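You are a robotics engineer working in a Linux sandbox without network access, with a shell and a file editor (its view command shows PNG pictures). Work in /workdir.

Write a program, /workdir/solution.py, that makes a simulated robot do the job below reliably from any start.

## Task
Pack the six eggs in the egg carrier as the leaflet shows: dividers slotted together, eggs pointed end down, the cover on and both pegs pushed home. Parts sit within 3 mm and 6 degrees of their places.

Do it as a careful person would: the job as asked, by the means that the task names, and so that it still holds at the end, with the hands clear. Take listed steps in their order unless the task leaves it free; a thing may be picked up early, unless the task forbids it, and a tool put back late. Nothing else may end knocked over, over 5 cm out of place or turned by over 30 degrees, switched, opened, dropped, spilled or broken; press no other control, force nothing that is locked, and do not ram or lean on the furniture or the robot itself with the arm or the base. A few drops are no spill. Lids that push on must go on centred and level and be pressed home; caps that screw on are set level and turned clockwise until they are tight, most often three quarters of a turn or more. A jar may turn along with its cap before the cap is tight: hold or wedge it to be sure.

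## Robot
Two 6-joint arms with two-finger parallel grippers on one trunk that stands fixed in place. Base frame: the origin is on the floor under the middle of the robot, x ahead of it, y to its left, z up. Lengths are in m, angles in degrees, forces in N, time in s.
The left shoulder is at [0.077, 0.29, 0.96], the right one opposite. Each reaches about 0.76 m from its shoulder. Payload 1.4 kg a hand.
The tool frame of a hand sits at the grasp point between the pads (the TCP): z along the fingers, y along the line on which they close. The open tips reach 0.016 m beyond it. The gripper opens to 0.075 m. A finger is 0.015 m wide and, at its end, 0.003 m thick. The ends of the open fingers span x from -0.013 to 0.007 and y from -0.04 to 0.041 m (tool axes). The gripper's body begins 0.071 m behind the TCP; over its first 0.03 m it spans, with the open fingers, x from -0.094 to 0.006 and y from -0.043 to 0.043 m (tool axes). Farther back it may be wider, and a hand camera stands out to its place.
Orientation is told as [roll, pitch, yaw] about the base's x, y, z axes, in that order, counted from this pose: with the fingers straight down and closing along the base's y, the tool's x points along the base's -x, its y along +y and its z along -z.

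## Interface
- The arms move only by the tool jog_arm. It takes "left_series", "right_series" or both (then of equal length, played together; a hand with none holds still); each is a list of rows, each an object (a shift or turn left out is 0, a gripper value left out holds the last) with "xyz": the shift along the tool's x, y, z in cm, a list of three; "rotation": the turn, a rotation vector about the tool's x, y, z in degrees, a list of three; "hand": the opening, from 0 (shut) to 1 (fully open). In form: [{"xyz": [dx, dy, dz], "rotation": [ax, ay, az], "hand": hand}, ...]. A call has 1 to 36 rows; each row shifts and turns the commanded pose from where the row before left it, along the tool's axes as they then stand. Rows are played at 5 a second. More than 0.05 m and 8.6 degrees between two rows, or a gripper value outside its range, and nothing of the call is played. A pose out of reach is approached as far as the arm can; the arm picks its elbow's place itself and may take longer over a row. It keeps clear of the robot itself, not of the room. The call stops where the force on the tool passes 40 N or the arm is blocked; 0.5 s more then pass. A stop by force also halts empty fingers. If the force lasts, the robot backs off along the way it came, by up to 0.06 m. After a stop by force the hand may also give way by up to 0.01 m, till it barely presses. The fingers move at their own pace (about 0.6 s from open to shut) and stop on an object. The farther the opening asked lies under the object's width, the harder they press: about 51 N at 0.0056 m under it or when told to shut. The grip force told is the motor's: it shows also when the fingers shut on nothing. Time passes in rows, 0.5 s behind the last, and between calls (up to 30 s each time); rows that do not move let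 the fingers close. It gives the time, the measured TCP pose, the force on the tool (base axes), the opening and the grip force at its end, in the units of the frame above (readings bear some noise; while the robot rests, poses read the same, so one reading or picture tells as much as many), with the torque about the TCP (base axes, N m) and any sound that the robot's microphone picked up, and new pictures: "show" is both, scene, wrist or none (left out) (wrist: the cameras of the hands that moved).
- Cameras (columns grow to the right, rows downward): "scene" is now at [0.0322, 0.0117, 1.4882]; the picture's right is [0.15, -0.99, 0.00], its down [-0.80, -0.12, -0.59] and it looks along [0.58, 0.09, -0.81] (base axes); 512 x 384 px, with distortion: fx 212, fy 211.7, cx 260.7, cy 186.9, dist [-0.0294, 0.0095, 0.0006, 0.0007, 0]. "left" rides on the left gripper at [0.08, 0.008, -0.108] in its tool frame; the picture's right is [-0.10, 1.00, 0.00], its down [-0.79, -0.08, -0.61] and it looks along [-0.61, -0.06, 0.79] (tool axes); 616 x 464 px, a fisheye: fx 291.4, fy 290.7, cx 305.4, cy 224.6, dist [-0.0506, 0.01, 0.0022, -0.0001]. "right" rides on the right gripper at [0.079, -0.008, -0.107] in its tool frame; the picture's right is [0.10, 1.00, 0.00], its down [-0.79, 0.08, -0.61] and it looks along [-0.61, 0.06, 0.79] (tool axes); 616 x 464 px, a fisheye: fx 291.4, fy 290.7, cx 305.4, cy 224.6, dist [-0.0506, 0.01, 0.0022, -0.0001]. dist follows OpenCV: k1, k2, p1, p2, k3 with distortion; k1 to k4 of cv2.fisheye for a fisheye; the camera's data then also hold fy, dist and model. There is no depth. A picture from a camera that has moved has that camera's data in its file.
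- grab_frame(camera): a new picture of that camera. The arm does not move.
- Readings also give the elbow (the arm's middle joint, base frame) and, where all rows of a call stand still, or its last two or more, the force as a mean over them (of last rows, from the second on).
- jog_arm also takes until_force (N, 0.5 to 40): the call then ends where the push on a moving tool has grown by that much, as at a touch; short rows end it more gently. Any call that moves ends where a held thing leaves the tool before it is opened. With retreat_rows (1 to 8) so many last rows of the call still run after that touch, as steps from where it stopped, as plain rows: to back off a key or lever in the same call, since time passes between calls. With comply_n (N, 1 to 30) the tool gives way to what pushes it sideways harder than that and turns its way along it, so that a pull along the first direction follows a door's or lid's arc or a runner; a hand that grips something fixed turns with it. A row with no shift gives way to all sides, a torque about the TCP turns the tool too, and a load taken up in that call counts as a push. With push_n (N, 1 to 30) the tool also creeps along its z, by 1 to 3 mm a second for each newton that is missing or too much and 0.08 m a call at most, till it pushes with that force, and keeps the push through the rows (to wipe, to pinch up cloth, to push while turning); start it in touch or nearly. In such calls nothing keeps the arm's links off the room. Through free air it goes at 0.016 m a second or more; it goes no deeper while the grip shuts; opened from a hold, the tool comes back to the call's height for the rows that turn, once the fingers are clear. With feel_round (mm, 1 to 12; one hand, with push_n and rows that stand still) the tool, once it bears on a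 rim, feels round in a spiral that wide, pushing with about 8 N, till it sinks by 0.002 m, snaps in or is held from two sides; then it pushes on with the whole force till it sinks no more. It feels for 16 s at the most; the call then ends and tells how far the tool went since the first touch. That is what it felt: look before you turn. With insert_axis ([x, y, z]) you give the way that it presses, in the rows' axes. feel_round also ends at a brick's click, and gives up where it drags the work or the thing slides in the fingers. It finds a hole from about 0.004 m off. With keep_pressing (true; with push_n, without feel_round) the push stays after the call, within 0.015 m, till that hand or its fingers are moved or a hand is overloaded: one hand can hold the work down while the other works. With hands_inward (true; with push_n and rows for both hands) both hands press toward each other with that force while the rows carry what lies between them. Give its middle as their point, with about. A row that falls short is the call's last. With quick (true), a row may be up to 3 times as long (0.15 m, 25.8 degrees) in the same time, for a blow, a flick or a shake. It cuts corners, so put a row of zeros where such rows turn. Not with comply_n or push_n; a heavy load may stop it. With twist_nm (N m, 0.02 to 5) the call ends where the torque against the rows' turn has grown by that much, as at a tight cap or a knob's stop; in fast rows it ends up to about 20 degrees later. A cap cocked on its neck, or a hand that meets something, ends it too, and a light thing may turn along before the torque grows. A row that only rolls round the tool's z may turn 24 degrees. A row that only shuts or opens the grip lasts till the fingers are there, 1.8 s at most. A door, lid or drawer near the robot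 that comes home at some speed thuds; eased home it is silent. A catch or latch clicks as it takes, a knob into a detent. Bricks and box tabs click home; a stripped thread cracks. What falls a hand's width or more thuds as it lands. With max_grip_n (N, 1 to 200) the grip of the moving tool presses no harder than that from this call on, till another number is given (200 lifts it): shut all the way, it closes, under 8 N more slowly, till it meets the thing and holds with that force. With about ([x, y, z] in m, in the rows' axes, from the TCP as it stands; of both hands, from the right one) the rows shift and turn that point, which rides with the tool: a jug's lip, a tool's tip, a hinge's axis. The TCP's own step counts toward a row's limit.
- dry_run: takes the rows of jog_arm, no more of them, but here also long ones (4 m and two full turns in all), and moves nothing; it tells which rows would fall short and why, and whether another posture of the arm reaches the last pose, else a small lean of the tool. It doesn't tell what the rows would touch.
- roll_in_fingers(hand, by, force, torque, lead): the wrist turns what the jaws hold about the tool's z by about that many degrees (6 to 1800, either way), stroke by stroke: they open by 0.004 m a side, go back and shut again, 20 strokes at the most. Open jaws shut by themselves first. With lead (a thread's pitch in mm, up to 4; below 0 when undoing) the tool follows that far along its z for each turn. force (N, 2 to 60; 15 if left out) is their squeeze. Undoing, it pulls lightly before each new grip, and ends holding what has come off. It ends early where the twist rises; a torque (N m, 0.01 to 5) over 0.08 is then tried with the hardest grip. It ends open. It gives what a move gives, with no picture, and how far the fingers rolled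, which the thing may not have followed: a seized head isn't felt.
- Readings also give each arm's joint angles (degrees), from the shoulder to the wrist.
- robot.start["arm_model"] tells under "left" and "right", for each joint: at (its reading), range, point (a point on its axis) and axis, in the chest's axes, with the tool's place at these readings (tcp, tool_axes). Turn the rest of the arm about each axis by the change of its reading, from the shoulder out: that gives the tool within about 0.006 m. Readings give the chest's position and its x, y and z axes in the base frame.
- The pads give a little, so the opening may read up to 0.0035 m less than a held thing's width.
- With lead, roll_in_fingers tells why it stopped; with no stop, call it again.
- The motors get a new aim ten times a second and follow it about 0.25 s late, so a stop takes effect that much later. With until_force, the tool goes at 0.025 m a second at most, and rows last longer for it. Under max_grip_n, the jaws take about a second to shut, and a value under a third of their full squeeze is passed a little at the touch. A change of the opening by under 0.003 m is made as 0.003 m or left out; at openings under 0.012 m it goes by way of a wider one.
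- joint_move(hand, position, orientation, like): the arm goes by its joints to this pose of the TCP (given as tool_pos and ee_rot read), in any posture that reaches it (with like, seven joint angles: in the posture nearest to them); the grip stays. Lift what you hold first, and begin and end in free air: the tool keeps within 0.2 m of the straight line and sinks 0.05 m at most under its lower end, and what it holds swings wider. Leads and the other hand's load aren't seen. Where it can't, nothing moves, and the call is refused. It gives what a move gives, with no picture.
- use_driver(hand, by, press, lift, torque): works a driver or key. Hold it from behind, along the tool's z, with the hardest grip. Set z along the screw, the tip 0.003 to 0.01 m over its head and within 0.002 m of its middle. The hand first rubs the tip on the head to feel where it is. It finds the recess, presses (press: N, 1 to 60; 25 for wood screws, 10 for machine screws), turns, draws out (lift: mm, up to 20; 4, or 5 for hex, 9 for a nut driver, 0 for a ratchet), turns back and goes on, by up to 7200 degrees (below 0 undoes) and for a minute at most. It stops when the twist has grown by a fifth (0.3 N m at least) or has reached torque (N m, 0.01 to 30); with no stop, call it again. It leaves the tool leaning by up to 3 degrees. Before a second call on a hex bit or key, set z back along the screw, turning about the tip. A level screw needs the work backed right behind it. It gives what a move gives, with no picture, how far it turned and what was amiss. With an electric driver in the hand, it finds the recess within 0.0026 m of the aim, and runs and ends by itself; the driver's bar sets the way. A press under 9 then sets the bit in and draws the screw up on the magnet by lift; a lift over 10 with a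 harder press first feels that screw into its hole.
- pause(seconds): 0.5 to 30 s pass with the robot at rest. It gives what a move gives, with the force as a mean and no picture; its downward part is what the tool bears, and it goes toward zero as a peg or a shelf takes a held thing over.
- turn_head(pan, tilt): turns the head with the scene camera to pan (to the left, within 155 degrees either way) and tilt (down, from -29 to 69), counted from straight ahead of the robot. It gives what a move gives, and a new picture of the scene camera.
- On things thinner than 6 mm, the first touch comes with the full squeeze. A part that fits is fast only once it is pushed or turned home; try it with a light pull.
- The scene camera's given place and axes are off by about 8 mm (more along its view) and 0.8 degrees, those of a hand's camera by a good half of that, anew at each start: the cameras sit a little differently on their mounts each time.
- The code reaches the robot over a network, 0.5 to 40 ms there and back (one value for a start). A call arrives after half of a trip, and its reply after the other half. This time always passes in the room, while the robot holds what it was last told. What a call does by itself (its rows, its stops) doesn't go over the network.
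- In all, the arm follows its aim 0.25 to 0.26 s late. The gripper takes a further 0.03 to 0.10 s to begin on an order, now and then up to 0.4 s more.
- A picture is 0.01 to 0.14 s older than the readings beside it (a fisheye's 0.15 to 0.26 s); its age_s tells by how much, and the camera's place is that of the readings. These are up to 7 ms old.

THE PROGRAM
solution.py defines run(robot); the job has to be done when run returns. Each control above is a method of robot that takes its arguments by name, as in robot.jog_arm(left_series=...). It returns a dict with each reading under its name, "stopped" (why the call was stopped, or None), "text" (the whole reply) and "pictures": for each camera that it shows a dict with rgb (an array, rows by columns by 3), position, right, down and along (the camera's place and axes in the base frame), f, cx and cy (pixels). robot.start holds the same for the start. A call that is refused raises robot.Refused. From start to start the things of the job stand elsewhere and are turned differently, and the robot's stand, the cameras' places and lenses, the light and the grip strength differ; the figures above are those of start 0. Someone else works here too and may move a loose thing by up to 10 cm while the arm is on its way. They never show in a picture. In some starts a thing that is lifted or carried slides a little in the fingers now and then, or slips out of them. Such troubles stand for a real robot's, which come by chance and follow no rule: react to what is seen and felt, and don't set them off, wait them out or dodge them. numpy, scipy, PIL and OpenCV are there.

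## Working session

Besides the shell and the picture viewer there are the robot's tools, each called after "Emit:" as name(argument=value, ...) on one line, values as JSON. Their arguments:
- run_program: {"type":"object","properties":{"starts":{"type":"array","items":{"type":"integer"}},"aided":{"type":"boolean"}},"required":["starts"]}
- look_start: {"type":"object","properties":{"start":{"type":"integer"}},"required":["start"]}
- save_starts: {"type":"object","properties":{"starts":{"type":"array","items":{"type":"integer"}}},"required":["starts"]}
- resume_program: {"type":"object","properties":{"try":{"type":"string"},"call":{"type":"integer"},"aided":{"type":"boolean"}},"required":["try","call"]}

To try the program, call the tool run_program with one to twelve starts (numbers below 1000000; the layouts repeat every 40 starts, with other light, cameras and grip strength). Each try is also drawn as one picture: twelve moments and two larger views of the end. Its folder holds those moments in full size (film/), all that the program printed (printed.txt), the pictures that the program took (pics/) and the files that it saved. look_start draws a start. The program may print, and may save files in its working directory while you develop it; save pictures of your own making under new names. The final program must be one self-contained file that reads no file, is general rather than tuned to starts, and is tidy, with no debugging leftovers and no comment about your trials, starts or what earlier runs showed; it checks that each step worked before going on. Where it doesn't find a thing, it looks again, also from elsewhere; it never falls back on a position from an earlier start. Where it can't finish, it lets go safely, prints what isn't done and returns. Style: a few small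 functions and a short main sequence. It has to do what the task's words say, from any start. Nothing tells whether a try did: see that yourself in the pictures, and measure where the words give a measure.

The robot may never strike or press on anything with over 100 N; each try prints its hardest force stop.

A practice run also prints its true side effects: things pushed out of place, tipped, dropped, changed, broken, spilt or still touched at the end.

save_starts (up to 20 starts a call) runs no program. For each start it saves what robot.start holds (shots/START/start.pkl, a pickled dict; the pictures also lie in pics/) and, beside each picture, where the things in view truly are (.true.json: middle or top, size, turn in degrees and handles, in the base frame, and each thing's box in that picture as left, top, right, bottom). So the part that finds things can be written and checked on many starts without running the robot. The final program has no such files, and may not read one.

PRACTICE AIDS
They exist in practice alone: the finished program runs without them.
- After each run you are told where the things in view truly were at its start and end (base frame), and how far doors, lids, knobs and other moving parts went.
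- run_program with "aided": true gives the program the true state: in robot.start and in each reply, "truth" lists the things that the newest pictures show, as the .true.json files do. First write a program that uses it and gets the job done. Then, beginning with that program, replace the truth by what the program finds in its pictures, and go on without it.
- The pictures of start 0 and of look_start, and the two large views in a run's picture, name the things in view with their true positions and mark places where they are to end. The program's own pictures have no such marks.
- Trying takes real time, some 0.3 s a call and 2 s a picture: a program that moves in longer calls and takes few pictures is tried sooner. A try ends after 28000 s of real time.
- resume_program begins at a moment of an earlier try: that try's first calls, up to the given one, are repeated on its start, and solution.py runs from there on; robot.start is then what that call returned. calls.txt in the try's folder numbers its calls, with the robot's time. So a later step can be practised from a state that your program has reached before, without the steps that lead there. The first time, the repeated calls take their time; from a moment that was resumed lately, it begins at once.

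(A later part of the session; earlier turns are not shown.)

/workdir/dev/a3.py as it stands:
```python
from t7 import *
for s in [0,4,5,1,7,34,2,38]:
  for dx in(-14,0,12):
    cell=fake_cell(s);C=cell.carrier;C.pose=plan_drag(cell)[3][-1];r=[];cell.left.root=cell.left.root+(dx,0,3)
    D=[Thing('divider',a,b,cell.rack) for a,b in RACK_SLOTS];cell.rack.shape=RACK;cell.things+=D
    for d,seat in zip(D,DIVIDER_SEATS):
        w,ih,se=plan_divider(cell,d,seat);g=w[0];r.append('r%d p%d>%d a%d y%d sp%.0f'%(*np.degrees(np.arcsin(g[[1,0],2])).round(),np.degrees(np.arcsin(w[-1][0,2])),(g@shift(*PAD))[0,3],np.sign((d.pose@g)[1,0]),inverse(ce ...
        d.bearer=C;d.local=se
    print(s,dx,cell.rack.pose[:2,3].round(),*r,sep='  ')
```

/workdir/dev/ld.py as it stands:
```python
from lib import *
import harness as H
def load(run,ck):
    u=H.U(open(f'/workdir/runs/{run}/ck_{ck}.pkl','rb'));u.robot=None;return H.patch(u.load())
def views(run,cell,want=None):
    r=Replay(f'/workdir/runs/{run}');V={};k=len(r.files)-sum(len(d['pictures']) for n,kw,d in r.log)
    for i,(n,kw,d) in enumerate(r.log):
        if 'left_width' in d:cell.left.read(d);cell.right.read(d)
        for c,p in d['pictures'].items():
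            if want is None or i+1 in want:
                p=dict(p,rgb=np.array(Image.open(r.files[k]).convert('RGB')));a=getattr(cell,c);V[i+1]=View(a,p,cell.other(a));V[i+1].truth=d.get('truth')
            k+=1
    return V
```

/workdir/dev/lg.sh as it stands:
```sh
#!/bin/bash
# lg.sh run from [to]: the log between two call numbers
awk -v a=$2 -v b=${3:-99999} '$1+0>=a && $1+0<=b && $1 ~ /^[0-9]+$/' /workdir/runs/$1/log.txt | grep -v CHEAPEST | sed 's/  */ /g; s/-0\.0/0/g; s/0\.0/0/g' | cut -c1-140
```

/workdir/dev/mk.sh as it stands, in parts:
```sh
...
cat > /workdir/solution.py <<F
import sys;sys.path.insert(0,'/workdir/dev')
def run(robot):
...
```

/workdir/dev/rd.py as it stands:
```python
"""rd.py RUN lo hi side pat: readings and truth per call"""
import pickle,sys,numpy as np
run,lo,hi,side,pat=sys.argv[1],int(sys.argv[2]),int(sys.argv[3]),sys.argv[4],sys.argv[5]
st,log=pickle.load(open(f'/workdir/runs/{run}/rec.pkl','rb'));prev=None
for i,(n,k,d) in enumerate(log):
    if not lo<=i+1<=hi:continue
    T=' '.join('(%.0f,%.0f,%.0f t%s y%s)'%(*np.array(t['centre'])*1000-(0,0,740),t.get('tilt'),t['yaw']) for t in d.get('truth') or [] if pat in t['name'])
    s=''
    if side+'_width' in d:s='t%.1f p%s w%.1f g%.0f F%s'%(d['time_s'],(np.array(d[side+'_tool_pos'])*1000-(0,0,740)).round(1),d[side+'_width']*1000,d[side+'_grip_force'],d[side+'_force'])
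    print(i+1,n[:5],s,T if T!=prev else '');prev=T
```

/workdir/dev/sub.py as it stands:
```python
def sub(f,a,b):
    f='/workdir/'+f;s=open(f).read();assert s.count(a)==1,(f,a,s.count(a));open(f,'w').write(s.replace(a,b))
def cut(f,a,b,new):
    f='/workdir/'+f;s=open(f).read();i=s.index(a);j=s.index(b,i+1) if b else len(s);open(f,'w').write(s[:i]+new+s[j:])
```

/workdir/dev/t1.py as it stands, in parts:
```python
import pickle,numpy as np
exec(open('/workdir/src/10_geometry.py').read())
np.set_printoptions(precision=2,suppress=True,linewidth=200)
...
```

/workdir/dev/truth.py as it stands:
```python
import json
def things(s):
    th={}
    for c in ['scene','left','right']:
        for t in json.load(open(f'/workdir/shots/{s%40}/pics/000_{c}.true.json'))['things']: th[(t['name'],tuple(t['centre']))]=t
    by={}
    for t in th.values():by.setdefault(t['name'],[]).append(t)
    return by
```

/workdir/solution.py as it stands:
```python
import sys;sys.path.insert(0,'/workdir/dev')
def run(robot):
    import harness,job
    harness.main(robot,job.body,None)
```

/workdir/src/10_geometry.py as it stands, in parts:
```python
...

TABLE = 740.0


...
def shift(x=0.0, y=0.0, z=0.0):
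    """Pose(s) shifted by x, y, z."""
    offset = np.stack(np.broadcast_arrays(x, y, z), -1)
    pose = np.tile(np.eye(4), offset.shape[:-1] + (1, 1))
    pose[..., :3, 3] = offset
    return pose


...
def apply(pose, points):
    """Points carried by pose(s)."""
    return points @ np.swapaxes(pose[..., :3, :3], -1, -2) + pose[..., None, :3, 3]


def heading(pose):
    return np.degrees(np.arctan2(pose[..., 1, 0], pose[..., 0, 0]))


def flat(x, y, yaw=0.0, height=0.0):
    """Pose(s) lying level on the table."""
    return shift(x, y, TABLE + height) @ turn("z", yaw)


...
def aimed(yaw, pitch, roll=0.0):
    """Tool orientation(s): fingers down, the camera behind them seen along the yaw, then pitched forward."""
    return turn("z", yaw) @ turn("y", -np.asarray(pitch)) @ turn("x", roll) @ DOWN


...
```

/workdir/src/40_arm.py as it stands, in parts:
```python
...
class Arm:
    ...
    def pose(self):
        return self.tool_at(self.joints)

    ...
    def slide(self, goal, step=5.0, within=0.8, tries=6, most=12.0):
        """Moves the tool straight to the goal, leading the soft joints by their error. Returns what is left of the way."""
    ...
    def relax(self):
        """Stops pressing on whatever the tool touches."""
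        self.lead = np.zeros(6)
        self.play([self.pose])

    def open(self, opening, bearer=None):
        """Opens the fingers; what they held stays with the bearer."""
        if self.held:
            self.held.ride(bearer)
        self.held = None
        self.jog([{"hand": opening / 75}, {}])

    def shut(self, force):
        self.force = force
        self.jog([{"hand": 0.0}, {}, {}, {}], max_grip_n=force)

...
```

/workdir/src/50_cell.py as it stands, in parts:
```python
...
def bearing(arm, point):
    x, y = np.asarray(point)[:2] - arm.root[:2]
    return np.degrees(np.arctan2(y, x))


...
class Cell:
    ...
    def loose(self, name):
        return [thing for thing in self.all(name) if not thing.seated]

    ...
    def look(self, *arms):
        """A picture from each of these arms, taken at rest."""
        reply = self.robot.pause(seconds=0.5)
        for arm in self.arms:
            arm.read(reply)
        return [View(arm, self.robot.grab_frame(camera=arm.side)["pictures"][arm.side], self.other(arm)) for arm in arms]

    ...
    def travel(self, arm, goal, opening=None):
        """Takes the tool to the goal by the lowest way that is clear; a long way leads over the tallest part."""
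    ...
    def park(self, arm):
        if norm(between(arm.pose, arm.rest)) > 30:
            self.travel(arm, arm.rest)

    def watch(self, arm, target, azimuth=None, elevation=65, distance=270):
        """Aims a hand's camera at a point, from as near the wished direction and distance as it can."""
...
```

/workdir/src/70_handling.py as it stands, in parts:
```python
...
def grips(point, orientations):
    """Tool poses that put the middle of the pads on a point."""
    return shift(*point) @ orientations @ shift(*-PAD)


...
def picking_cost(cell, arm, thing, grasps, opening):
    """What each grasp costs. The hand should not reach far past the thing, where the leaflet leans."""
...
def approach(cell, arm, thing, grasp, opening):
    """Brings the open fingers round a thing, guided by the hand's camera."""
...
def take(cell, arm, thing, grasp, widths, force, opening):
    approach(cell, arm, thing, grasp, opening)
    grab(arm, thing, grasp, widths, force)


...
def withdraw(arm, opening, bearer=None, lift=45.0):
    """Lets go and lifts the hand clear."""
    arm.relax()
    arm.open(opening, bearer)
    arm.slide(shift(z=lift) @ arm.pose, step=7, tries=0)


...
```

```bash
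cd /workdir && python3 - <<'E'
import sys;sys.path.insert(0,'/workdir/dev')
from sub import *
sub('src/10_geometry.py','TABLE = 740.0\n','TABLE, TABLE_EDGE = 740.0, 180.0        # the height of the table top, and the least x of its front edge\n')
E
grep -l "left the tool" runs/*/log.txt; ls runs | tail -30 | tr '\n' ' '; grep -h "NOT\|FAILED" runs/033_start15/log.txt | head -5; python3 dev/a3.py; cat dev/g2.py
```

```text
runs/019_start4/log.txt
runs/022_start4/log.txt
runs/024_start4/log.txt
runs/028_start4/log.txt
runs/029_start4/log.txt
runs/033_start15/log.txt
runs/036_start16/log.txt
028_start4 029_start4 030_start4 031_start4 032_start4 033_start10 033_start11 033_start12 033_start13 033_start14 033_start15 033_start16 033_start5 033_start6 033_start7 033_start8 033_start9 034_start10 035_start10 035_start5 036_start13 036_start14 036_start15 036_start16 036_start17 036_start18 036_start19 036_start20 036_start21 036_start6  758    FAILED in travel : the right arm was stopped: stopped in row 9 (right hand): the held thing left the tool; the commanded pose is now the measured one
 762    FAILED in inspect : the egg is not where it was
0  -14  [610. 390.]  r3 p-10>-10 a0 y-1 sp22  r11 p0>0 a14 y1 sp20  r24 p-10>-47 a-14 y-1 sp16
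0  0  [610. 390.]  r0 p-10>-10 a0 y-1 sp20  r8 p0>0 a14 y1 sp20  r21 p-10>-48 a-14 y-1 sp18
0  12  [610. 390.]  r0 p-10>-10 a0 y-1 sp31  r6 p0>0 a14 y1 sp21  r18 p-10>-48 a-14 y-1 sp18
4  -14  [610. 440.]  r5 p-10>-10 a0 y-1 sp21  r11 p0>0 a14 y1 sp14  r23 p-19>-56 a-14 y-1 sp15
4  0  [610. 440.]  r2 p-10>-10 a0 y-1 sp19  r9 p0>0 a14 y1 sp19  r20 p-20>-57 a-14 y-1 sp17
4  12  [610. 440.]  r0 p-10>-10 a0 y-1 sp20  r7 p0>0 a14 y1 sp21  r17 p-20>-58 a-14 y-1 sp17
5  -14  [610. 340.]  r2 p-10>-10 a0 y-1 sp23  r11 p-10>-10 a-14 y-1 sp19  r24 p0>-37 a-14 y-1 sp17
5  0  [610. 340.]  r0 p-10>-10 a0 y-1 sp26  r8 p-10>-10 a-14 y-1 sp18  r21 p0>-38 a-14 y-1 sp19
5  12  [610. 340.]  r0 p-10>-10 a0 y-1 sp37  r6 p-10>-10 a-14 y-1 sp19  r18 p0>-38 a-14 y-1 sp18
1  -14  [560. 490.]  r0 p-10>-10 a0 y-1 sp26  r4 p0>0 a14 y1 sp18  r14 p-20>-58 a-14 y-1 sp15
1  0  [560. 490.]  r0 p-10>-10 a0 y-1 sp39  r2 p0>0 a14 y1 sp21  r11 p0>0 a14 y1 sp18
1  12  [560. 490.]  r0 p-10>-10 a0 y-1 sp50  r0 p0>0 a14 y1 sp22  r9 p0>0 a14 y1 sp20
7  -14  [560. 390.]  r0 p-10>-10 a0 y-1 sp54  r1 p0>0 a14 y1 sp18  r11 p0>0 a14 y1 sp20
7  0  [560. 390.]  r0 p-10>-10 a0 y-1 sp68  r0 p0>0 a14 y1 sp27  r8 p0>0 a14 y1 sp20
7  12  [560. 390.]  r0 p-10>-10 a0 y-1 sp79  r0 p0>0 a14 y1 sp38  r6 p0>0 a14 y1 sp21
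34  -14  [560. 290.]  r0 p-10>-10 a0 y-1 sp62  r2 p0>0 a-14 y-1 sp22  r11 p0>0 a-14 y-1 sp19
34  0  [560. 290.]  r0 p-10>-10 a0 y-1 sp76  r0 p0>0 a-14 y-1 sp26  r8 p0>0 a-14 y-1 sp19
34  12  [560. 290.]  r0 p10>10 a0 y1 sp88  r0 p0>0 a-14 y-1 sp37  r6 p0>0 a-14 y-1 sp20
2  -14  [510. 440.]  r0 p-10>-10 a0 y-1 sp89  r0 p0>0 a14 y1 sp56  r2 p0>0 a14 y1 sp18
2  0  [510. 440.]  r0 p-10>-10 a0 y-1 sp102  r0 p0>0 a-14 y-1 sp37  r0 p0>0 a14 y1 sp21
2  12  [510. 440.]  r0 p-10>-10 a0 y-1 sp113  r0 p0>0 a-14 y-1 sp48  r0 p0>0 a14 y1 sp33
38  -14  [510. 490.]  r0 p-10>-10 a0 y-1 sp71  r0 p0>0 a14 y1 sp45  r4 p0>0 a14 y1 sp18
38  0  [510. 490.]  r0 p-10>-10 a0 y-1 sp84  r0 p0>0 a14 y1 sp58  r2 p0>0 a14 y1 sp21
38  12  [510. 490.]  r0 p-10>-10 a0 y-1 sp94  r0 p0>0 a-14 y-1 sp25  r0 p0>0 a14 y1 sp22
"""g2.py RUN..: tilt of the egg just before the release, after it, and during the withdrawal"""
from ld import *
import re
for run in sys.argv[1:]:
    st,log=pickle.load(open(f'/workdir/runs/{run}/rec.pkl','rb'));L=open(f'/workdir/runs/{run}/log.txt').read()
    for part in L.split('#####')[1:]:
        if not part.startswith(' egg') or 'APPROVE' not in part:continue
        side={'l':'left','r':'right'}[re.findall(r'(\d+)\s+shut (.)',part)[-1][1]]
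        S=re.findall(r'(\d+)\s+=> egg \[(\S+) (\S+) (\S+)\]',part);held=re.findall(r'(\d+)\s+=> egg \[(\S+) (\S+) (\S+)\].*grip',part)
        a=held[-1];b=S[len(held)];tip=np.array(next(d for n,k,d in log[int(a[0])-1::-1] if side+'_tool_pos' in d)[side+'_tool_pos']);r=[]
        for c in range(int(a[0]),int(b[0])+1):
            T=[t for t in log[c-1][2].get('truth') or [] if 'brown' in t['name']]
            r.append('%d'%min(T,key=lambda t:norm(t['centre']-tip))['tilt'] if T else '-')
        off=lambda a:min((np.array(a[1:],float)-(x,y,6) for x,y in CUPS),key=norm).round(1)
        if r[-1]!='-' and int(r[-1])>=2:print(run[4:],a[0],off(a),off(b),*r)
```

```bash
cd /workdir && dev/lg.sh 033_start15 750 775 | cut -c1-130; ls runs/033_start15; python3 dev/rd.py 033_start15 754 764 right brown | cut -c1-260; df -h . | tail -1
```

```text
 750 slide r 5 calls way [0.1 -2.3 -21.7] err [-0.3 -0.5 0.1 0.1 0 0.1] lead [-0.5 0.3 -3.7]
 752 see r egg 0.75 moved [0 0.5 0.5 -0.1 0 0]
 754 shut r 41.9
 757 slide r 3 calls way [0 0 20] err [0 -0.8 -0.5 -0.1 0 -0.1] lead [2.3 0.4 1.2]
 757 PUT
 758 FAILED in travel : the right arm was stopped: stopped in row 9 (right hand): the held thing left the tool; the commanded pose
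 758 RECOVER
 758 PUT
 760 travel r [360.7 -63.7 846.3] q [ 39. 27. 100. 43. 11. 51.]
 762 see r carrier 0.89 moved [0.4 -0.5 -0.7 0 -0.2 0]
 762 see r egg 0.16 moved [0.4 4.3 -13.2 0 -0.1 0]
 762 FAILED in inspect : the egg is not where it was
 762 RECOVER
 771 slide r 7 calls way [0 0 45.0] err [-0.1 0.3 -0.4 0 0 0.1] lead [0.8 1.8 3.3]
 771 REFIND egg
 772 travel r [291.6 -65.3 1035.2] q [ 47. 7. 84. 72. -10. -36.]
 775 travel r [329.6 -124.7 1035.2] q [33. 5. 86. 72. 11. 35.]
calls.txt
ck_1.pkl
ck_10.pkl
ck_11.pkl
ck_12.pkl
ck_13.pkl
ck_2.pkl
ck_3.pkl
ck_4.pkl
ck_5.pkl
ck_6.pkl
ck_7.pkl
ck_8.pkl
ck_9.pkl
dbg
film
film.png
log.txt
pics
printed.txt
solution.py
/dev/vda        252G  4.2G   77G   6% /Traceback (most recent call last):
  File "/workdir/dev/rd.py", line 4, in <module>
    st,log=pickle.load(open(f'/workdir/runs/{run}/rec.pkl','rb'));prev=None
                       ~~~~^^^^^^^^^^^^^^^^^^^^^^^^^^^^^^^^^^^^^
FileNotFoundError: [Errno 2] No such file or directory: '/workdir/runs/033_start15/rec.pkl'
```

```bash
cd /workdir && cp dev/job.py dev/job_full.py && cat dev/mk.sh && cat > dev/job.py <<'E'
import lib,harness as H
from lib import *
def body(robot,cell):
    arm=cell.right
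    for i,h in enumerate((12,25,40,55,75,100)):
        egg=min([e for e in cell.loose('egg')],key=lambda e:norm(e.middle-arm.root))
        g=grips((0,0,31),aimed(bearing(arm,egg.middle)-heading(egg.pose),22))@shift(-1.5,0,-3.0)
        take(cell,arm,egg,g,(38,46),12,60);arm.slide(shift(z=20.0)@arm.pose,step=7,tries=0)
        spot=(310+90*(i%3),-290-90*(i//3))
        goal=flat(*spot,0,h)@grips((0,0,31),aimed(0,22))@shift(-1.5,0,-3.0)
        cell.travel(arm,shift(z=30.)@goal);arm.slide(goal)
        cell.look(arm)
        T=lambda:[(np.round(np.array(t['centre'])*1000-(0,0,740)).tolist(),t.get('tilt')) for t in robot.log[-1][2].get('truth') or [] if 'brown' in t['name'] and (t['centre'][1]<-0.22 or t['centre'][2]<0)][:]
        b=T();arm.open(75);heard=robot.log[-1][2].get('heard');robot.pause(seconds=3);cell.look(arm)
        print(h,spot,heard,[x for x in b if x not in T()],'->',[x for x in T() if x not in b])
        egg.seated=True;egg.local=flat(*spot);arm.slide(shift(z=60.)@arm.pose,step=12,tries=0)
    cell.park(arm)
E
dev/mk.sh 036_start16 1
```

```text
#!/bin/bash
# mk.sh [run ck]: writes the dev wrapper; prints the call to resume from
R=None
if [ -n "$1" ]; then R="'/workdir/runs/$1/ck_$2.pkl'"
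python3 - <<P
import pickle
d='/workdir/runs/$1/';n=int([l for l in open(d+'log.txt') if l.rstrip().endswith('CHECKPOINT $2')][0].split()[0])
print('resume call',n+len(open(d+'calls.txt').readlines())-len(pickle.load(open(d+'rec.pkl','rb'))[1]))
P
fi
cat > /workdir/solution.py <<F
import sys;sys.path.insert(0,'/workdir/dev')
def run(robot):
    import harness,job
    harness.main(robot,job.body,$R)
F
resume call 40
```

Emit:
resume_program(try="036_start16", call=40, aided=true)

```text
start 16: the program ran to its end; ended at 95 s after 32 calls; force stops 0; side effects: none; picture: runs/037_start16/film.png
truly, at the start (base frame, m): egg carrier middle [0.485, 0.181, 0.791], turned 35.0 degrees; long divider middle [0.46, 0.49, 0.76], turned -90.0 degrees; short divider middle [0.51, 0.49, 0.76], turned -90.0 degrees; short divider middle [0.56, 0.49, 0.76], turned -90.0 degrees; brown egg middle [0.297, -0.025, 0.774], turned -90.0 degrees; brown egg middle [0.372, -0.025, 0.774], turned -90.0 degrees; brown egg middle [0.297, -0.1, 0.774], turned -90.0 degrees; brown egg middle [0.372, -0.1, 0.774], turned -90.0 degrees; brown egg middle [0.297, -0.175, 0.774], turned -90.0 degrees; brown egg middle [0.372, -0.175, 0.774], turned -90.0 degrees; carrier cover middle [0.328, 0.497, 0.768], turned 100.0 degrees; locking peg middle [0.472, -0.008, 0.75], turned -97.0 degrees; locking peg middle [0.546, -0.077, 0.75], turned -72.0 degrees
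truly, at the end (base frame, m): egg carrier middle [0.485, 0.181, 0.791], turned 35.0 degrees; long divider middle [0.46, 0.49, 0.76], turned -90.0 degrees; short divider middle [0.51, 0.49, 0.76], turned -90.0 degrees; short divider middle [0.56, 0.49, 0.76], turned -90.0 degrees; brown egg middle [0.297, -0.025, 0.774], turned -90.0 degrees; brown egg middle [0.372, -0.025, 0.774], turned -90.0 degrees; brown egg middle [0.297, -0.1, 0.774], turned -90.0 degrees; brown egg middle [0.372, -0.1, 0.774], turned -90.0 degrees; brown egg middle [0.299, -0.171, 0.776], turned -81.0 degrees; brown egg middle [0.372, -0.175, 0.774], turned -90.0 degrees; carrier cover middle [0.328, 0.497, 0.768], turned 100.0 degrees; locking peg middle [0.472, -0.008, 0.75], turned -97.0 degrees; locking peg middle [0.546, -0.077, 0.75], turned -72.0 degrees
32  / travel : the right arm was stopped: stopped in row 7 (right hand): the held thing left the tool; the commanded pose is now the measured one
EXC Failed('the right arm was stopped: stopped in row 7 (right hand): the held thing left the tool; the commanded pose is now the measured one')
cpu 0
```

```bash
cd /workdir && python3 dev/rd.py 037_start16 26 33 right brown | sed 's/(297,-25,34 t0 y-90.0) (372,-25,34 t0 y-90.0) (297,-100,34 t0 y-90.0) (372,-100,34 t0 y-90.0)//' | cut -c1-200; python3 - <<'E'
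import pickle,numpy as np
for r,c,s in (('037_start16',32,'right'),('036_start16',680,'left')):
    st,log=pickle.load(open(f'/workdir/runs/{r}/rec.pkl','rb'))
    print(np.round([np.linalg.norm(x['xyz']) for x in log[c-1][1][s+'_series']],1),log[c-1][2].get('heard'),log[c-1][2]['time_s']-log[c-2][2]['time_s'])
E
```

```text
26 grab_   (297,-175,34 t0 y-90.0) (372,-175,34 t0 y-90.0)
27 jog_a t88.6 p[ 293.9 -172.5   47.2] w59.9 g0 F[-1.3, -0.6, 1.2] 
28 jog_a t91.1 p[ 294.1 -173.2   46.5] w42.0 g14 F[-1.2, -1.2, 0.2] 
29 jog_a t91.9 p[ 292.5 -173.9   50. ] w42.0 g13 F[2.4, 2.2, -2.5]  (296,-176,37 t1 y-90.0) (372,-175,34 t0 y-90.0)
30 jog_a t92.6 p[ 292.9 -173.9   59. ] w42.0 g14 F[-0.4, 0.5, -3.2]  (296,-176,46 t1 y-90.0) (372,-175,34 t0 y-90.0)
31 jog_a t93.4 p[ 293.6 -172.6   66. ] w42.0 g13 F[0.7, -1.1, -1.5]  (297,-175,54 t0 y-90.0) (372,-175,34 t0 y-90.0)
32 jog_a t95.2 p[ 309.9 -232.   130. ] w28.0 g0 F[2.1, 1.2, 0.6]  (299,-171,36 t33 y-81.0) (372,-175,34 t0 y-90.0)
[0.5 1.1 1.6 2.2 2.1 3.1 3.1 2.7 1.6 1.6 1.1 0.8] None 1.7999999999999972
[0.5 0.8 1.  1.3 1.6 1.9 2.3 2.4 2.9 3.  3.1 3.2 3.1 2.9 2.6 2.3 1.6 1.6
 1.3 1.  0.8 0.7] crash 3.7000000000000455
```

```bash
cd /workdir && sed -i 's/spot=(310+90\*(i%3),-290-90\*(i\/\/3))/spot=(480-85*(i%3),-345+80*(i\/\/3))/' dev/job.py && grep -n "spot=" dev/job.py && dev/mk.sh 036_start19 1
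```

```text
9:        spot=(480-85*(i%3),-345+80*(i//3))
resume call 39
```

Emit:
resume_program(try="036_start19", call=39, aided=true)

```text
start 19: the program ran to its end; ended at 76 s after 15 calls; force stops 0; side effects: none; picture: runs/038_start19/film.png
truly, at the start (base frame, m): egg carrier middle [0.363, 0.173, 0.791], turned 31.0 degrees; long divider middle [0.41, 0.49, 0.76], turned -90.0 degrees; short divider middle [0.46, 0.49, 0.76], turned -90.0 degrees; short divider middle [0.51, 0.49, 0.76], turned -90.0 degrees; brown egg middle [0.247, -0.025, 0.774], turned -90.0 degrees; brown egg middle [0.322, -0.025, 0.774], turned -90.0 degrees; brown egg middle [0.247, -0.1, 0.774], turned -90.0 degrees; brown egg middle [0.322, -0.1, 0.774], turned -90.0 degrees; brown egg middle [0.247, -0.175, 0.774], turned -90.0 degrees; brown egg middle [0.322, -0.175, 0.774], turned -90.0 degrees; carrier cover middle [0.269, 0.472, 0.768], turned -86.0 degrees; locking peg middle [0.439, 0.004, 0.75], turned 105.0 degrees; locking peg middle [0.438, -0.067, 0.75], turned -118.0 degrees; leaflet middle [0.663, 0.022, 0.873], turned -74.0 degrees
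truly, at the end (base frame, m): egg carrier middle [0.363, 0.173, 0.791], turned 31.0 degrees; long divider middle [0.41, 0.49, 0.76], turned -90.0 degrees; short divider middle [0.46, 0.49, 0.76], turned -90.0 degrees; short divider middle [0.51, 0.49, 0.76], turned -90.0 degrees; brown egg middle [0.247, -0.025, 0.774], turned -90.0 degrees; brown egg middle [0.322, -0.025, 0.774], turned -90.0 degrees; brown egg middle [0.247, -0.1, 0.774], turned -90.0 degrees; brown egg middle [0.322, -0.1, 0.774], turned -90.0 degrees; brown egg middle [0.247, -0.175, 0.774], turned -90.0 degrees; brown egg middle [0.322, -0.175, 0.774], turned -90.0 degrees; carrier cover middle [0.269, 0.472, 0.768], turned -86.0 degrees; locking peg middle [0.439, 0.004, 0.75], turned 105.0 degrees; locking peg middle [0.438, -0.067, 0.75], turned -118.0 degrees
15  / slide : the right arm was stopped: it can go no farther
EXC Failed('the right arm was stopped: it can go no farther')
cpu 0
```

```bash
cd /workdir && python3 - <<'E'
import sys;sys.path.insert(0,'/workdir/dev')
from sub import *
sub('dev/job.py',"spot=(480-85*(i%3),-345+80*(i//3))","spot=(480-85*(i%3),-400+85*(i//3))")
sub('dev/job.py',"""        g=grips((0,0,31),aimed(bearing(arm,egg.middle)-heading(egg.pose),22))@shift(-1.5,0,-3.0)
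""","""        g=grips((0,0,31),aimed(bearing(arm,egg.middle)-heading(egg.pose)+np.arange(-90,91,10),22))@shift(-1.5,0,-3.0)
        g=g[picking_cost(cell,arm,egg,g,60).argmin()]
""")
sub('dev/job.py',"t['centre'][1]<-0.22","t['centre'][1]<-0.25")
E
dev/mk.sh 036_start18 1
```

```text
resume call 40
```

Emit:
resume_program(try="036_start18", call=40, aided=true)

```text
start 18: the program ran to its end; ended at 344 s after 301 calls; force stops 0; side effects: market egg broken; market egg broken; market egg broken; market egg broken; picture: runs/039_start18/film.png
truly, at the start (base frame, m): egg carrier middle [0.487, 0.13, 0.791], turned 5.0 degrees; long divider middle [0.46, 0.44, 0.76], turned -90.0 degrees; short divider middle [0.51, 0.44, 0.76], turned -90.0 degrees; short divider middle [0.56, 0.44, 0.76], turned -90.0 degrees; brown egg middle [0.298, -0.075, 0.774], turned -90.0 degrees; brown egg middle [0.451, -0.029, 0.768], turned -9.0 degrees; brown egg middle [0.298, -0.15, 0.774], turned -90.0 degrees; brown egg middle [0.373, -0.15, 0.774], turned -90.0 degrees; brown egg middle [0.297, -0.225, 0.774], turned -90.0 degrees; brown egg middle [0.372, -0.225, 0.774], turned -90.0 degrees; carrier cover middle [0.336, 0.414, 0.768], turned -79.0 degrees; locking peg middle [0.526, -0.134, 0.75], turned 37.0 degrees; locking peg middle [0.452, -0.225, 0.75], turned -109.0 degrees
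truly, at the end (base frame, m): egg carrier middle [0.487, 0.13, 0.791], turned 5.0 degrees; long divider middle [0.46, 0.44, 0.76], turned -90.0 degrees; short divider middle [0.51, 0.44, 0.76], turned -90.0 degrees; short divider middle [0.56, 0.44, 0.76], turned -90.0 degrees; brown egg middle [4.65, -6.15, -59.972], turned -180.0 degrees; brown egg middle [0.307, -0.312, 0.768], turned -41.0 degrees; brown egg middle [0.393, -0.395, 0.768], turned 172.0 degrees; brown egg middle [4.65, -9.15, -59.972], turned -74.0 degrees; brown egg middle [0.475, -0.395, 0.768], turned -174.0 degrees; brown egg middle [4.65, -11.15, -59.972], turned -151.0 degrees; carrier cover middle [0.336, 0.414, 0.768], turned -79.0 degrees; locking peg middle [0.526, -0.134, 0.75], turned 37.0 degrees; locking peg middle [0.452, -0.225, 0.75], turned -109.0 degrees
12 (480, -400) None [([475.0, -395.0, 42.0], 1)] -> [([475.0, -395.0, 28.0], 0)]
25 (395, -400) None [([392.0, -395.0, 55.0], 1)] -> [([393.0, -395.0, 28.0], 0)]
40 (310, -400) crash [([307.0, -395.0, 70.0], 0)] -> [([4650.0, -6150.0, -60712.0], 0)]
55 (480, -315) crash [([476.0, -313.0, 84.0], 1)] -> [([4650.0, -11150.0, -60712.0], 0)]
75 (395, -315) crash [([392.0, -313.0, 105.0], 1)] -> [([4650.0, -9150.0, -60712.0], 1)]
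100 (310, -315) crash, thud [([308.0, -313.0, 128.0], 1)] -> [([307.0, -312.0, 28.0], 0)]
cpu 4
```

```bash
cd /workdir; cat > dev/job.py <<'E'
import lib,harness as H
from lib import *
def body(robot,cell):
    arm=cell.right
    for i,f in enumerate((18,24,30,36,43,60)):
        egg=min([e for e in cell.loose('egg')],key=lambda e:norm(e.middle-arm.root))
        g=grips((0,0,31),aimed(bearing(arm,egg.middle)-heading(egg.pose)+np.arange(-90,91,10),22))@shift(-1.5,0,-3.0)
        g=g[picking_cost(cell,arm,egg,g,60).argmin()]
        approach(cell,arm,egg,g,60);arm.relax();arm.shut(f);d=robot.log[-1][2];e=robot.pause(seconds=2)
        print(f,d.get('heard'),e.get('heard'),d['right_grip_force'],e['right_grip_force'],d['right_width'],e['right_width'])
        withdraw(arm,60);egg.seated=True
    cell.park(arm)
E
dev/mk.sh 036_start18 1
```

```text
resume call 40
```

Emit:
resume_program(try="036_start18", call=40, aided=true)

```text
start 18: the program ran to its end; ended at 206 s after 165 calls; force stops 0; side effects: market egg broken; picture: runs/040_start18/film.png
truly, at the start (base frame, m): egg carrier middle [0.487, 0.13, 0.791], turned 5.0 degrees; long divider middle [0.46, 0.44, 0.76], turned -90.0 degrees; short divider middle [0.51, 0.44, 0.76], turned -90.0 degrees; short divider middle [0.56, 0.44, 0.76], turned -90.0 degrees; brown egg middle [0.298, -0.075, 0.774], turned -90.0 degrees; brown egg middle [0.451, -0.029, 0.768], turned -9.0 degrees; brown egg middle [0.298, -0.15, 0.774], turned -90.0 degrees; brown egg middle [0.373, -0.15, 0.774], turned -90.0 degrees; brown egg middle [0.297, -0.225, 0.774], turned -90.0 degrees; brown egg middle [0.372, -0.225, 0.774], turned -90.0 degrees; carrier cover middle [0.336, 0.414, 0.768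], turned -79.0 degrees; locking peg middle [0.526, -0.134, 0.75], turned 37.0 degrees; locking peg middle [0.452, -0.225, 0.75], turned -109.0 degrees
truly, at the end (base frame, m): egg carrier middle [0.487, 0.13, 0.791], turned 5.0 degrees; long divider middle [0.46, 0.44, 0.76], turned -90.0 degrees; short divider middle [0.51, 0.44, 0.76], turned -90.0 degrees; short divider middle [0.56, 0.44, 0.76], turned -90.0 degrees; brown egg middle [0.298, -0.075, 0.774], turned -90.0 degrees; brown egg middle [0.451, -0.029, 0.768], turned -9.0 degrees; brown egg middle [0.297, -0.15, 0.774], turned -90.0 degrees; brown egg middle [4.65, -9.15, -59.972], turned -90.0 degrees; brown egg middle [0.298, -0.225, 0.774], turned -90.0 degrees; brown egg middle [0.373, -0.225, 0.774], turned -90.0 degrees; carrier cover middle [0.336, 0.414, 0.768], turned -79.0 degrees; locking peg middle [0.526, -0.134, 0.75], turned 37.0 degrees; locking peg middle [0.452, -0.225, 0.75], turned -109.0 degrees; leaflet middle [0.716, 0.113, 0.873], turned -90.0 degrees
18 None None 14.2 14.9 0.042 0.042
24 None None 23.7 23.7 0.0416 0.0416
30 None None 29.4 30.3 0.0423 0.0423
36 None None 36.4 36.0 0.042 0.042
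165  / shut : the right arm was stopped: stopped in row 2 (right hand): the held thing left the tool; the commanded pose is now the measured one
EXC Failed('the right arm was stopped: stopped in row 2 (right hand): the held thing left the tool; the commanded pose is now the measured one')
cpu 3
```

```bash
cd /workdir; cat > dev/job.py <<'E'
import lib,harness as H
from lib import *
def body(robot,cell):
    arm=cell.right
    for i,a in enumerate((6,12,18,-26,-36,-50)):
        egg=min([e for e in cell.loose('egg')],key=lambda e:norm(e.middle-arm.root))
        g=grips((0,0,31),aimed(bearing(arm,egg.middle)-heading(egg.pose)+np.arange(-90,91,10),22))@shift(-1.5,0,-3.0)
        g=g[picking_cost(cell,arm,egg,g,60).argmin()]
        take(cell,arm,egg,g,(38,46),24,60);arm.slide(shift(z=20.0)@arm.pose,step=7,tries=0)
        spot=(480-85*(i%3),-400+85*(i//3))
        goal=flat(*spot,0,31)@grips((0,0,0),aimed(0,22+a))@shift(-1.5,0,-3.0)
        cell.travel(arm,shift(z=30.)@goal);arm.slide(goal)
        cell.look(arm)
        T=lambda:[(np.round(np.array(t['centre'])*1000-(0,0,740)).tolist(),t.get('tilt')) for t in robot.log[-1][2].get('truth') or [] if 'brown' in t['name'] and (t['centre'][1]<-0.25 or t['centre'][2]<0)][:]
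        b=T();arm.open(75);heard=robot.log[-1][2].get('heard');arm.slide(shift(z=60.)@arm.pose,step=20,tries=0);c=T();robot.pause(seconds=3);cell.look(arm)
        print(a,spot,heard,[x for x in b if x not in T()],'->',[x for x in c if x not in b],[x for x in T() if x not in b])
        egg.seated=True;egg.local=flat(*spot)
    cell.park(arm)
    for az in(-30,30):cell.watch(arm,np.array([400,-350,760.]),az,65,300);cell.look(arm)
    cell.park(arm)
E
dev/mk.sh 036_start18 1
```

```text
resume call 40
```

Emit:
resume_program(try="036_start18", call=40, aided=true)

```text
start 18: the program ran to its end; ended at 194 s after 130 calls; force stops 0; side effects: market egg is still touched; picture: runs/041_start18/film.png
truly, at the start (base frame, m): egg carrier middle [0.487, 0.13, 0.791], turned 5.0 degrees; long divider middle [0.46, 0.44, 0.76], turned -90.0 degrees; short divider middle [0.51, 0.44, 0.76], turned -90.0 degrees; short divider middle [0.56, 0.44, 0.76], turned -90.0 degrees; brown egg middle [0.298, -0.075, 0.774], turned -90.0 degrees; brown egg middle [0.451, -0.029, 0.768], turned -9.0 degrees; brown egg middle [0.298, -0.15, 0.774], turned -90.0 degrees; brown egg middle [0.373, -0.15, 0.774], turned -90.0 degrees; brown egg middle [0.297, -0.225, 0.774], turned -90.0 degrees; brown egg middle [0.372, -0.225, 0.774], turned -90.0 degrees; carrier cover middle [0.336, 0.414, 0.768], turned -79.0 degrees; locking peg middle [0.526, -0.134, 0.75], turned 37.0 degrees; locking peg middle [0.452, -0.225, 0.75], turned -109.0 degrees
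truly, at the end (base frame, m): egg carrier middle [0.487, 0.13, 0.791], turned 5.0 degrees; long divider middle [0.46, 0.44, 0.76], turned -90.0 degrees; short divider middle [0.51, 0.44, 0.76], turned -90.0 degrees; short divider middle [0.56, 0.44, 0.76], turned -90.0 degrees; brown egg middle [0.306, -0.393, 0.822], turned -179.0 degrees; brown egg middle [0.451, -0.029, 0.768], turned -9.0 degrees; brown egg middle [0.355, -0.397, 0.762], turned 52.0 degrees; brown egg middle [0.373, -0.15, 0.774], turned -90.0 degrees; brown egg middle [0.441, -0.389, 0.762], turned -88.0 degrees; brown egg middle [0.372, -0.225, 0.774], turned -90.0 degrees; carrier cover middle [0.336, 0.414, 0.768], turned -79.0 degrees; locking peg middle [0.526, -0.134, 0.75], turned 37.0 degrees; locking peg middle [0.452, -0.225, 0.75], turned -109.0 degrees
6 (480, -400) None [([477.0, -395.0, 31.0], 6)] -> [([438.0, -387.0, 22.0], 99)] [([438.0, -387.0, 22.0], 99)]
12 (395, -400) None [([392.0, -395.0, 31.0], 12)] -> [([355.0, -397.0, 22.0], 99)] [([355.0, -397.0, 22.0], 99)]
130  / travel : the right arm was stopped: it can go no farther
EXC Failed('the right arm was stopped: it can go no farther')
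cpu 2
```

```bash
cd /workdir; cat > dev/job.py <<'E'
import lib,harness as H
from lib import *
def body(robot,cell):
    arm=cell.right
    def rel():
        d=robot.log[-1][2];T=min((t for t in d['truth'] if 'brown' in t['name']),key=lambda t:norm(np.array(t['centre'])*1000-arm.pose[:3,3]))
        return apply(inv(arm.pose),np.array([T['centre']])*1000)[0].round(),T['tilt']
    for i in range(6):
        egg=min([e for e in cell.loose('egg')],key=lambda e:norm(e.middle-arm.root))
        g=grips((0,0,31),aimed(bearing(arm,egg.middle)-heading(egg.pose),22))@shift(-1.5,0,-3.0)
        take(cell,arm,egg,g,(38,46),24,60);home=arm.pose;r=[rel()]
        arm.slide(shift(z=20.0)@arm.pose,step=7,tries=0);r.append(rel())
        goal=flat(330,-290,0,40)@grips((0,0,31),aimed(0,22))@shift(-1.5,0,-3.0)
        try:
            cell.travel(arm,goal);r.append(rel());cell.travel(arm,shift(z=30.)@home);r.append(rel());arm.slide(home)
        except Failed as e:print(e);r.append(rel())
        print(i,*r);withdraw(arm,60);egg.seated=True
    cell.park(arm)
E
dev/mk.sh 036_start16 1
```

```text
resume call 40
```

Emit:
resume_program(try="036_start16", call=40, aided=true)

```text
start 16: the program ran to its end; ended at 227 s after 167 calls; force stops 0; side effects: none; picture: runs/042_start16/film.png
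truly, at the start (base frame, m): egg carrier middle [0.485, 0.181, 0.791], turned 35.0 degrees; long divider middle [0.46, 0.49, 0.76], turned -90.0 degrees; short divider middle [0.51, 0.49, 0.76], turned -90.0 degrees; short divider middle [0.56, 0.49, 0.76], turned -90.0 degrees; brown egg middle [0.297, -0.025, 0.774], turned -90.0 degrees; brown egg middle [0.372, -0.025, 0.774], turned -90.0 degrees; brown egg middle [0.297, -0.1, 0.774], turned -90.0 degrees; brown egg middle [0.372, -0.1, 0.774], turned -90.0 degrees; brown egg middle [0.297, -0.175, 0.774], turned -90.0 degrees; brown egg middle [0.372, -0.175, 0.774], turned -90.0 degrees; carrier cover middle [0.328, 0.497, 0.768], turned 100.0 degrees; locking peg middle [0.472, -0.008, 0.75], turned -97.0 degrees; locking peg middle [0.546, -0.077, 0.75], turned -72.0 degrees
truly, at the end (base frame, m): egg carrier middle [0.485, 0.181, 0.791], turned 35.0 degrees; long divider middle [0.46, 0.49, 0.76], turned -90.0 degrees; short divider middle [0.51, 0.49, 0.76], turned -90.0 degrees; short divider middle [0.56, 0.49, 0.76], turned -90.0 degrees; brown egg middle [0.298, -0.025, 0.774], turned -90.0 degrees; brown egg middle [0.372, -0.025, 0.774], turned -90.0 degrees; brown egg middle [0.298, -0.099, 0.774], turned -76.0 degrees; brown egg middle [0.372, -0.1, 0.774], turned -90.0 degrees; brown egg middle [0.297, -0.175, 0.774], turned -90.0 degrees; brown egg middle [0.373, -0.175, 0.774], turned -90.0 degrees; carrier cover middle [0.328, 0.497, 0.768], turned 100.0 degrees; locking peg middle [0.472, -0.008, 0.75], turned -97.0 degrees; locking peg middle [0.546, -0.077, 0.75], turned -72.0 degrees
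0 (array([ 2., -1., 13.]), 0) (array([ 2., -1., 13.]), 0) (array([ 2.,  2., 12.]), 1) (array([ 2., -1., 13.]), 1)
70  / travel : the right arm was stopped: stopped in row 7 (right hand): the held thing left the tool; the commanded pose is now the measured one
the right arm was stopped: stopped in row 7 (right hand): the held thing left the tool; the commanded pose is now the measured one
1 (array([ 5., -1., 11.]), 0) (array([ 6., -1., 12.]), 0) (array([30., 32., 91.]), 14)
2 (array([ 1.,  0., 12.]), 0) (array([ 2., -1., 12.]), 0) (array([ 1.,  2., 12.]), 1) (array([ 2.,  0., 12.]), 0)
3 (array([ 3., -2., 12.]), 0) (array([ 3., -2., 12.]), 0) (array([ 2.,  1., 12.]), 1) (array([ 3., -1., 12.]), 1)
167  / approach : the egg is not where it was
EXC Lost('the egg is not where it was')
cpu 2
```

```bash
cd /workdir && sed -n 40,122p src/10_geometry.py; sed -n 56,80p src/20_shapes.py; cat dev/t7.py | head -30; cat dev/lib.py
```

```text
    """Pose of a shift and a rotation vector."""
    pose = shift(*step[:3])
    pose[:3, :3] = Rotation.from_rotvec(step[3:], degrees=True).as_matrix()
    return pose


def to_step(pose):
    """Shift and rotation vector of a pose."""
    return np.r_[pose[:3, 3], Rotation.from_matrix(pose[:3, :3]).as_rotvec(degrees=True)]


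def nudged(pose, step):
    """The pose shifted and turned in place by a step that is given in base axes."""
    result = to_pose(np.r_[0, 0, 0, step[3:]]) @ pose
    result[:3, 3] = pose[:3, 3] + step[:3]
    return result


def between(a, b):
    """The step(s) that nudge pose(s) a into pose(s) b."""
    turned = Rotation.from_matrix((b @ inv(a))[..., :3, :3]).as_rotvec(degrees=True)
    return np.concatenate([b[..., :3, 3] - a[..., :3, 3], turned], -1)


def apply(pose, points):
    """Points carried by pose(s)."""
    return points @ np.swapaxes(pose[..., :3, :3], -1, -2) + pose[..., None, :3, 3]


def heading(pose):
    return np.degrees(np.arctan2(pose[..., 1, 0], pose[..., 0, 0]))


def flat(x, y, yaw=0.0, height=0.0):
    """Pose(s) lying level on the table."""
    return shift(x, y, TABLE + height) @ turn("z", yaw)


inv, norm = np.linalg.inv, np.linalg.norm
DOWN = turn("y", 180.0)


def aimed(yaw, pitch, roll=0.0):
    """Tool orientation(s): fingers down, the camera behind them seen along the yaw, then pitched forward."""
    return turn("z", yaw) @ turn("y", -np.asarray(pitch)) @ turn("x", roll) @ DOWN


# ---------------------------------------------------------------- kinematics

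UPPER_ARM, FOREARM, WRIST, TOOL = 264.0, (245.0, 60.0), 74.0, shift(44.0, 0.0, 166.5)


def links(root, q):
    """Poses of the elbow, the wrist and the tool for joints q = (pan, shoulder, elbow, pitch, roll, spin)."""
    pan, shoulder, elbow, pitch, roll, spin = np.moveaxis(q, -1, 0)
    a = shift(*root) @ turn("z", pan) @ shift(20.0) @ turn("y", shoulder) @ shift(z=UPPER_ARM)
    b = a @ turn("y", elbow - 90) @ shift(FOREARM[0], 0.0, FOREARM[1])
    c = b @ turn("y", pitch - 90) @ shift(z=-WRIST) @ turn("x", roll) @ turn("z", spin) @ DOWN @ TOOL
    return a, b, c


def forward(root, q):
    return links(root, q)[2]


def inverse(root, tool):
    """Joints for tool pose(s), and the reach that is left (below 0: too far, the arm stops short)."""
    wrist = tool @ inv(DOWN @ TOOL)
    x, y, z = np.moveaxis(wrist[..., :3, 3] - root, -1, 0)
    pan = np.degrees(np.arctan2(y, x))
    local = turn("z", -pan) @ wrist
    lean = np.arctan2(local[..., 0, 2], local[..., 2, 2])
    roll = np.arcsin(np.clip(-local[..., 1, 2], -1, 1))
    spin = np.arctan2(local[..., 1, 0], local[..., 1, 1])
    out, up = np.hypot(x, y) - 20 + WRIST * np.sin(lean), z + WRIST * np.cos(lean)
    fore, crank = np.hypot(*FOREARM), np.arctan2(*FOREARM[::-1])
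    spare = UPPER_ARM + fore - np.hypot(out, up)
    span = np.minimum(np.hypot(out, up), UPPER_ARM + fore - 2.5)
    bend = np.arccos(np.clip((span ** 2 - UPPER_ARM ** 2 - fore ** 2) / (2 * UPPER_ARM * fore), -1, 1))
    shoulder = np.arccos(np.clip(up / span, -1, 1)) - np.arctan2(fore * np.sin(bend), UPPER_ARM + fore * np.cos(bend))
    elbow = bend + crank
    angles = np.degrees([shoulder, elbow, lean + np.pi - shoulder - elbow, roll, spin])
    return np.stack([pan, *angles], -1), spare
    """An egg standing on its pointed end; its only edge is its outline."""

    colour, symmetry, rounding, radius, middle = "egg", 0, 21.5, 21.5, np.array([0.0, 0.0, 29.0])
    boxes = np.array([[(0.0, 0.0, 23.0), (0.0, 0.0, 34.5)]])

    def __init__(self):
        polar, around = np.arccos(np.linspace(-0.999, 0.999, 3000)), np.arange(3000) * np.pi * (3 - 5 ** 0.5)
        self.points = self.surface(polar, around)
        normals = np.cross(self.surface(polar, around + 1e-4) - self.points,
                           self.surface(polar + 1e-4, around) - self.points)
        self.normals = normals / norm(normals, axis=1, keepdims=True)

    @staticmethod
    def surface(polar, around):
        radius = 21.45 * np.sin(polar) ** 0.87 * (1 - 0.08 * np.cos(polar))
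        return np.stack([radius * np.cos(around), radius * np.sin(around), 28 * (1 - np.cos(polar))], -1)

    def edges(self, eye):
        rays = (self.points - eye) / norm(self.points - eye, axis=1, keepdims=True)
        grazing = np.abs((rays * self.normals).sum(1)) < 0.03
        return self.points[grazing], np.cross(self.normals[grazing], rays[grazing])


class PegShape(Shape):
    """A peg with its tip along x. The head's edges are rounded, so where they show depends on the eye."""
from t5 import *
st=pickle.load(open('/workdir/shots/0/start.pkl','rb'))
def fake_cell(s):
    cell=Cell(Fake(st));cell.things+=true_things(s);cell.carrier,cell.cover,cell.rack,cell.tray=cell.things[1:5]
    for a,y in((cell.left,420),(cell.right,-320)):a.joints=inverse(a.root,flat(260,y,0,250)@aimed(0,10))[0]
    return cell
if __name__=='__main__':
 for s in range(40):
    cell=fake_cell(s);t=time.time()
    try:arm,g,w,P=plan_drag(cell)
    except Failed as e:print(s,e);continue
    o=CARRIER.points[CARRIER.points[:,2]<45]+(0,0,5);gp=cell.distance(apply(P,o),[cell.carrier]).min(1)
    print(s,len(cell.things),arm.side,w,'pitch %.0f'%np.degrees(np.arccos(-g[2,2])),P[0,:2,3],'%.0f'%heading(P[0]),P[-1,:2,3],'%.0f'%heading(P[-1]),'gap0 %.0f min %.0f'%(gp[0],gp.min()),'strain %.1f'%arm.strain(P@g).max(),'hand %.0f'%cell.gap(arm,P@g,w+26,[cell.carrier]).min(),'%.1fs'%(time.time()-t))
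import glob,pickle,time,json,sys,os
from PIL import Image
exec(''.join(open(f).read() for f in sorted(glob.glob('/workdir/src/*.py'))),globals())
np.set_printoptions(precision=2,suppress=True,linewidth=200)
class Fake:
    def __init__(s,start):s.start=start
def draw(view,things,others=(),sc=1.5,crop=(0,0,616,350),text=''):
    im=cv2.resize(view.rgb,None,fx=sc,fy=sc,interpolation=cv2.INTER_CUBIC)
    im=255*np.clip(im/(view.arm.white.mean()*1.45 if view.arm.white is not None else 255),0,1)**.8
    im*=cv2.resize(view.free,(im.shape[1],im.shape[0]),interpolation=0)[...,None]*.25+.75;im=im.astype(np.uint8);allp=[]
    for t in things:
        P,D=view.outline(t,others)
        if len(P)==0:continue
        uv=view.project(P);o=view.find_edges(uv,view.normals(P,D),2);allp.append(uv)
        for (u,v),e in zip(uv,o):cv2.circle(im,(int((u+.5)*sc*4-2),int((v+.5)*sc*4-2)),4,(0,255,0) if abs(e)<1.1 else (0,120,255),-1,cv2.LINE_AA,2)
    if crop is None:
        c=allp[0].mean(0);crop=(c[0]-75,c[1]-55,c[0]+75,c[1]+55)
    im=np.ascontiguousarray(im[max(0,int(crop[1]*sc)):int(crop[3]*sc),max(0,int(crop[0]*sc)):int(crop[2]*sc)][::-1,::-1])
    cv2.putText(im,text,(3,14),0,.45,(255,255,0));return im
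def sheet(ims,cols,out='/workdir/pics/m.png'):
    h=max(i.shape[0] for i in ims);w=max(i.shape[1] for i in ims)
    W=np.zeros((h*((len(ims)+cols-1)//cols),w*cols,3),np.uint8)
    for i,m in enumerate(ims): W[(i//cols)*h:(i//cols)*h+m.shape[0],(i%cols)*w:(i%cols)*w+m.shape[1]]=m
    Image.fromarray(W).save(out)
from rec import *
from truth import things as truth
def views_of(folder):
    """All views of a recorded run, without re-running the program."""
    r=Replay(folder);cell=Cell(r);V=[]
    while r.n<len(r.log):
        n,k,d=r.log[r.n];d=getattr(r,n)(**k)
        if 'left_width' in d:cell.left.read(d);cell.right.read(d)
        for c,p in d['pictures'].items():
            a=getattr(cell,c);V.append(View(a,p,cell.other(a)));V[-1].n=r.n
    return cell,V
def prep(folder):
    cell,V=views_of(folder)
    for a,W in((cell.left,V[:4]),(cell.right,V[4:8])):a.white=measure_table_colour(W);fit_mount(a,W)
    for v in V:v.refresh()
    return cell,V
```

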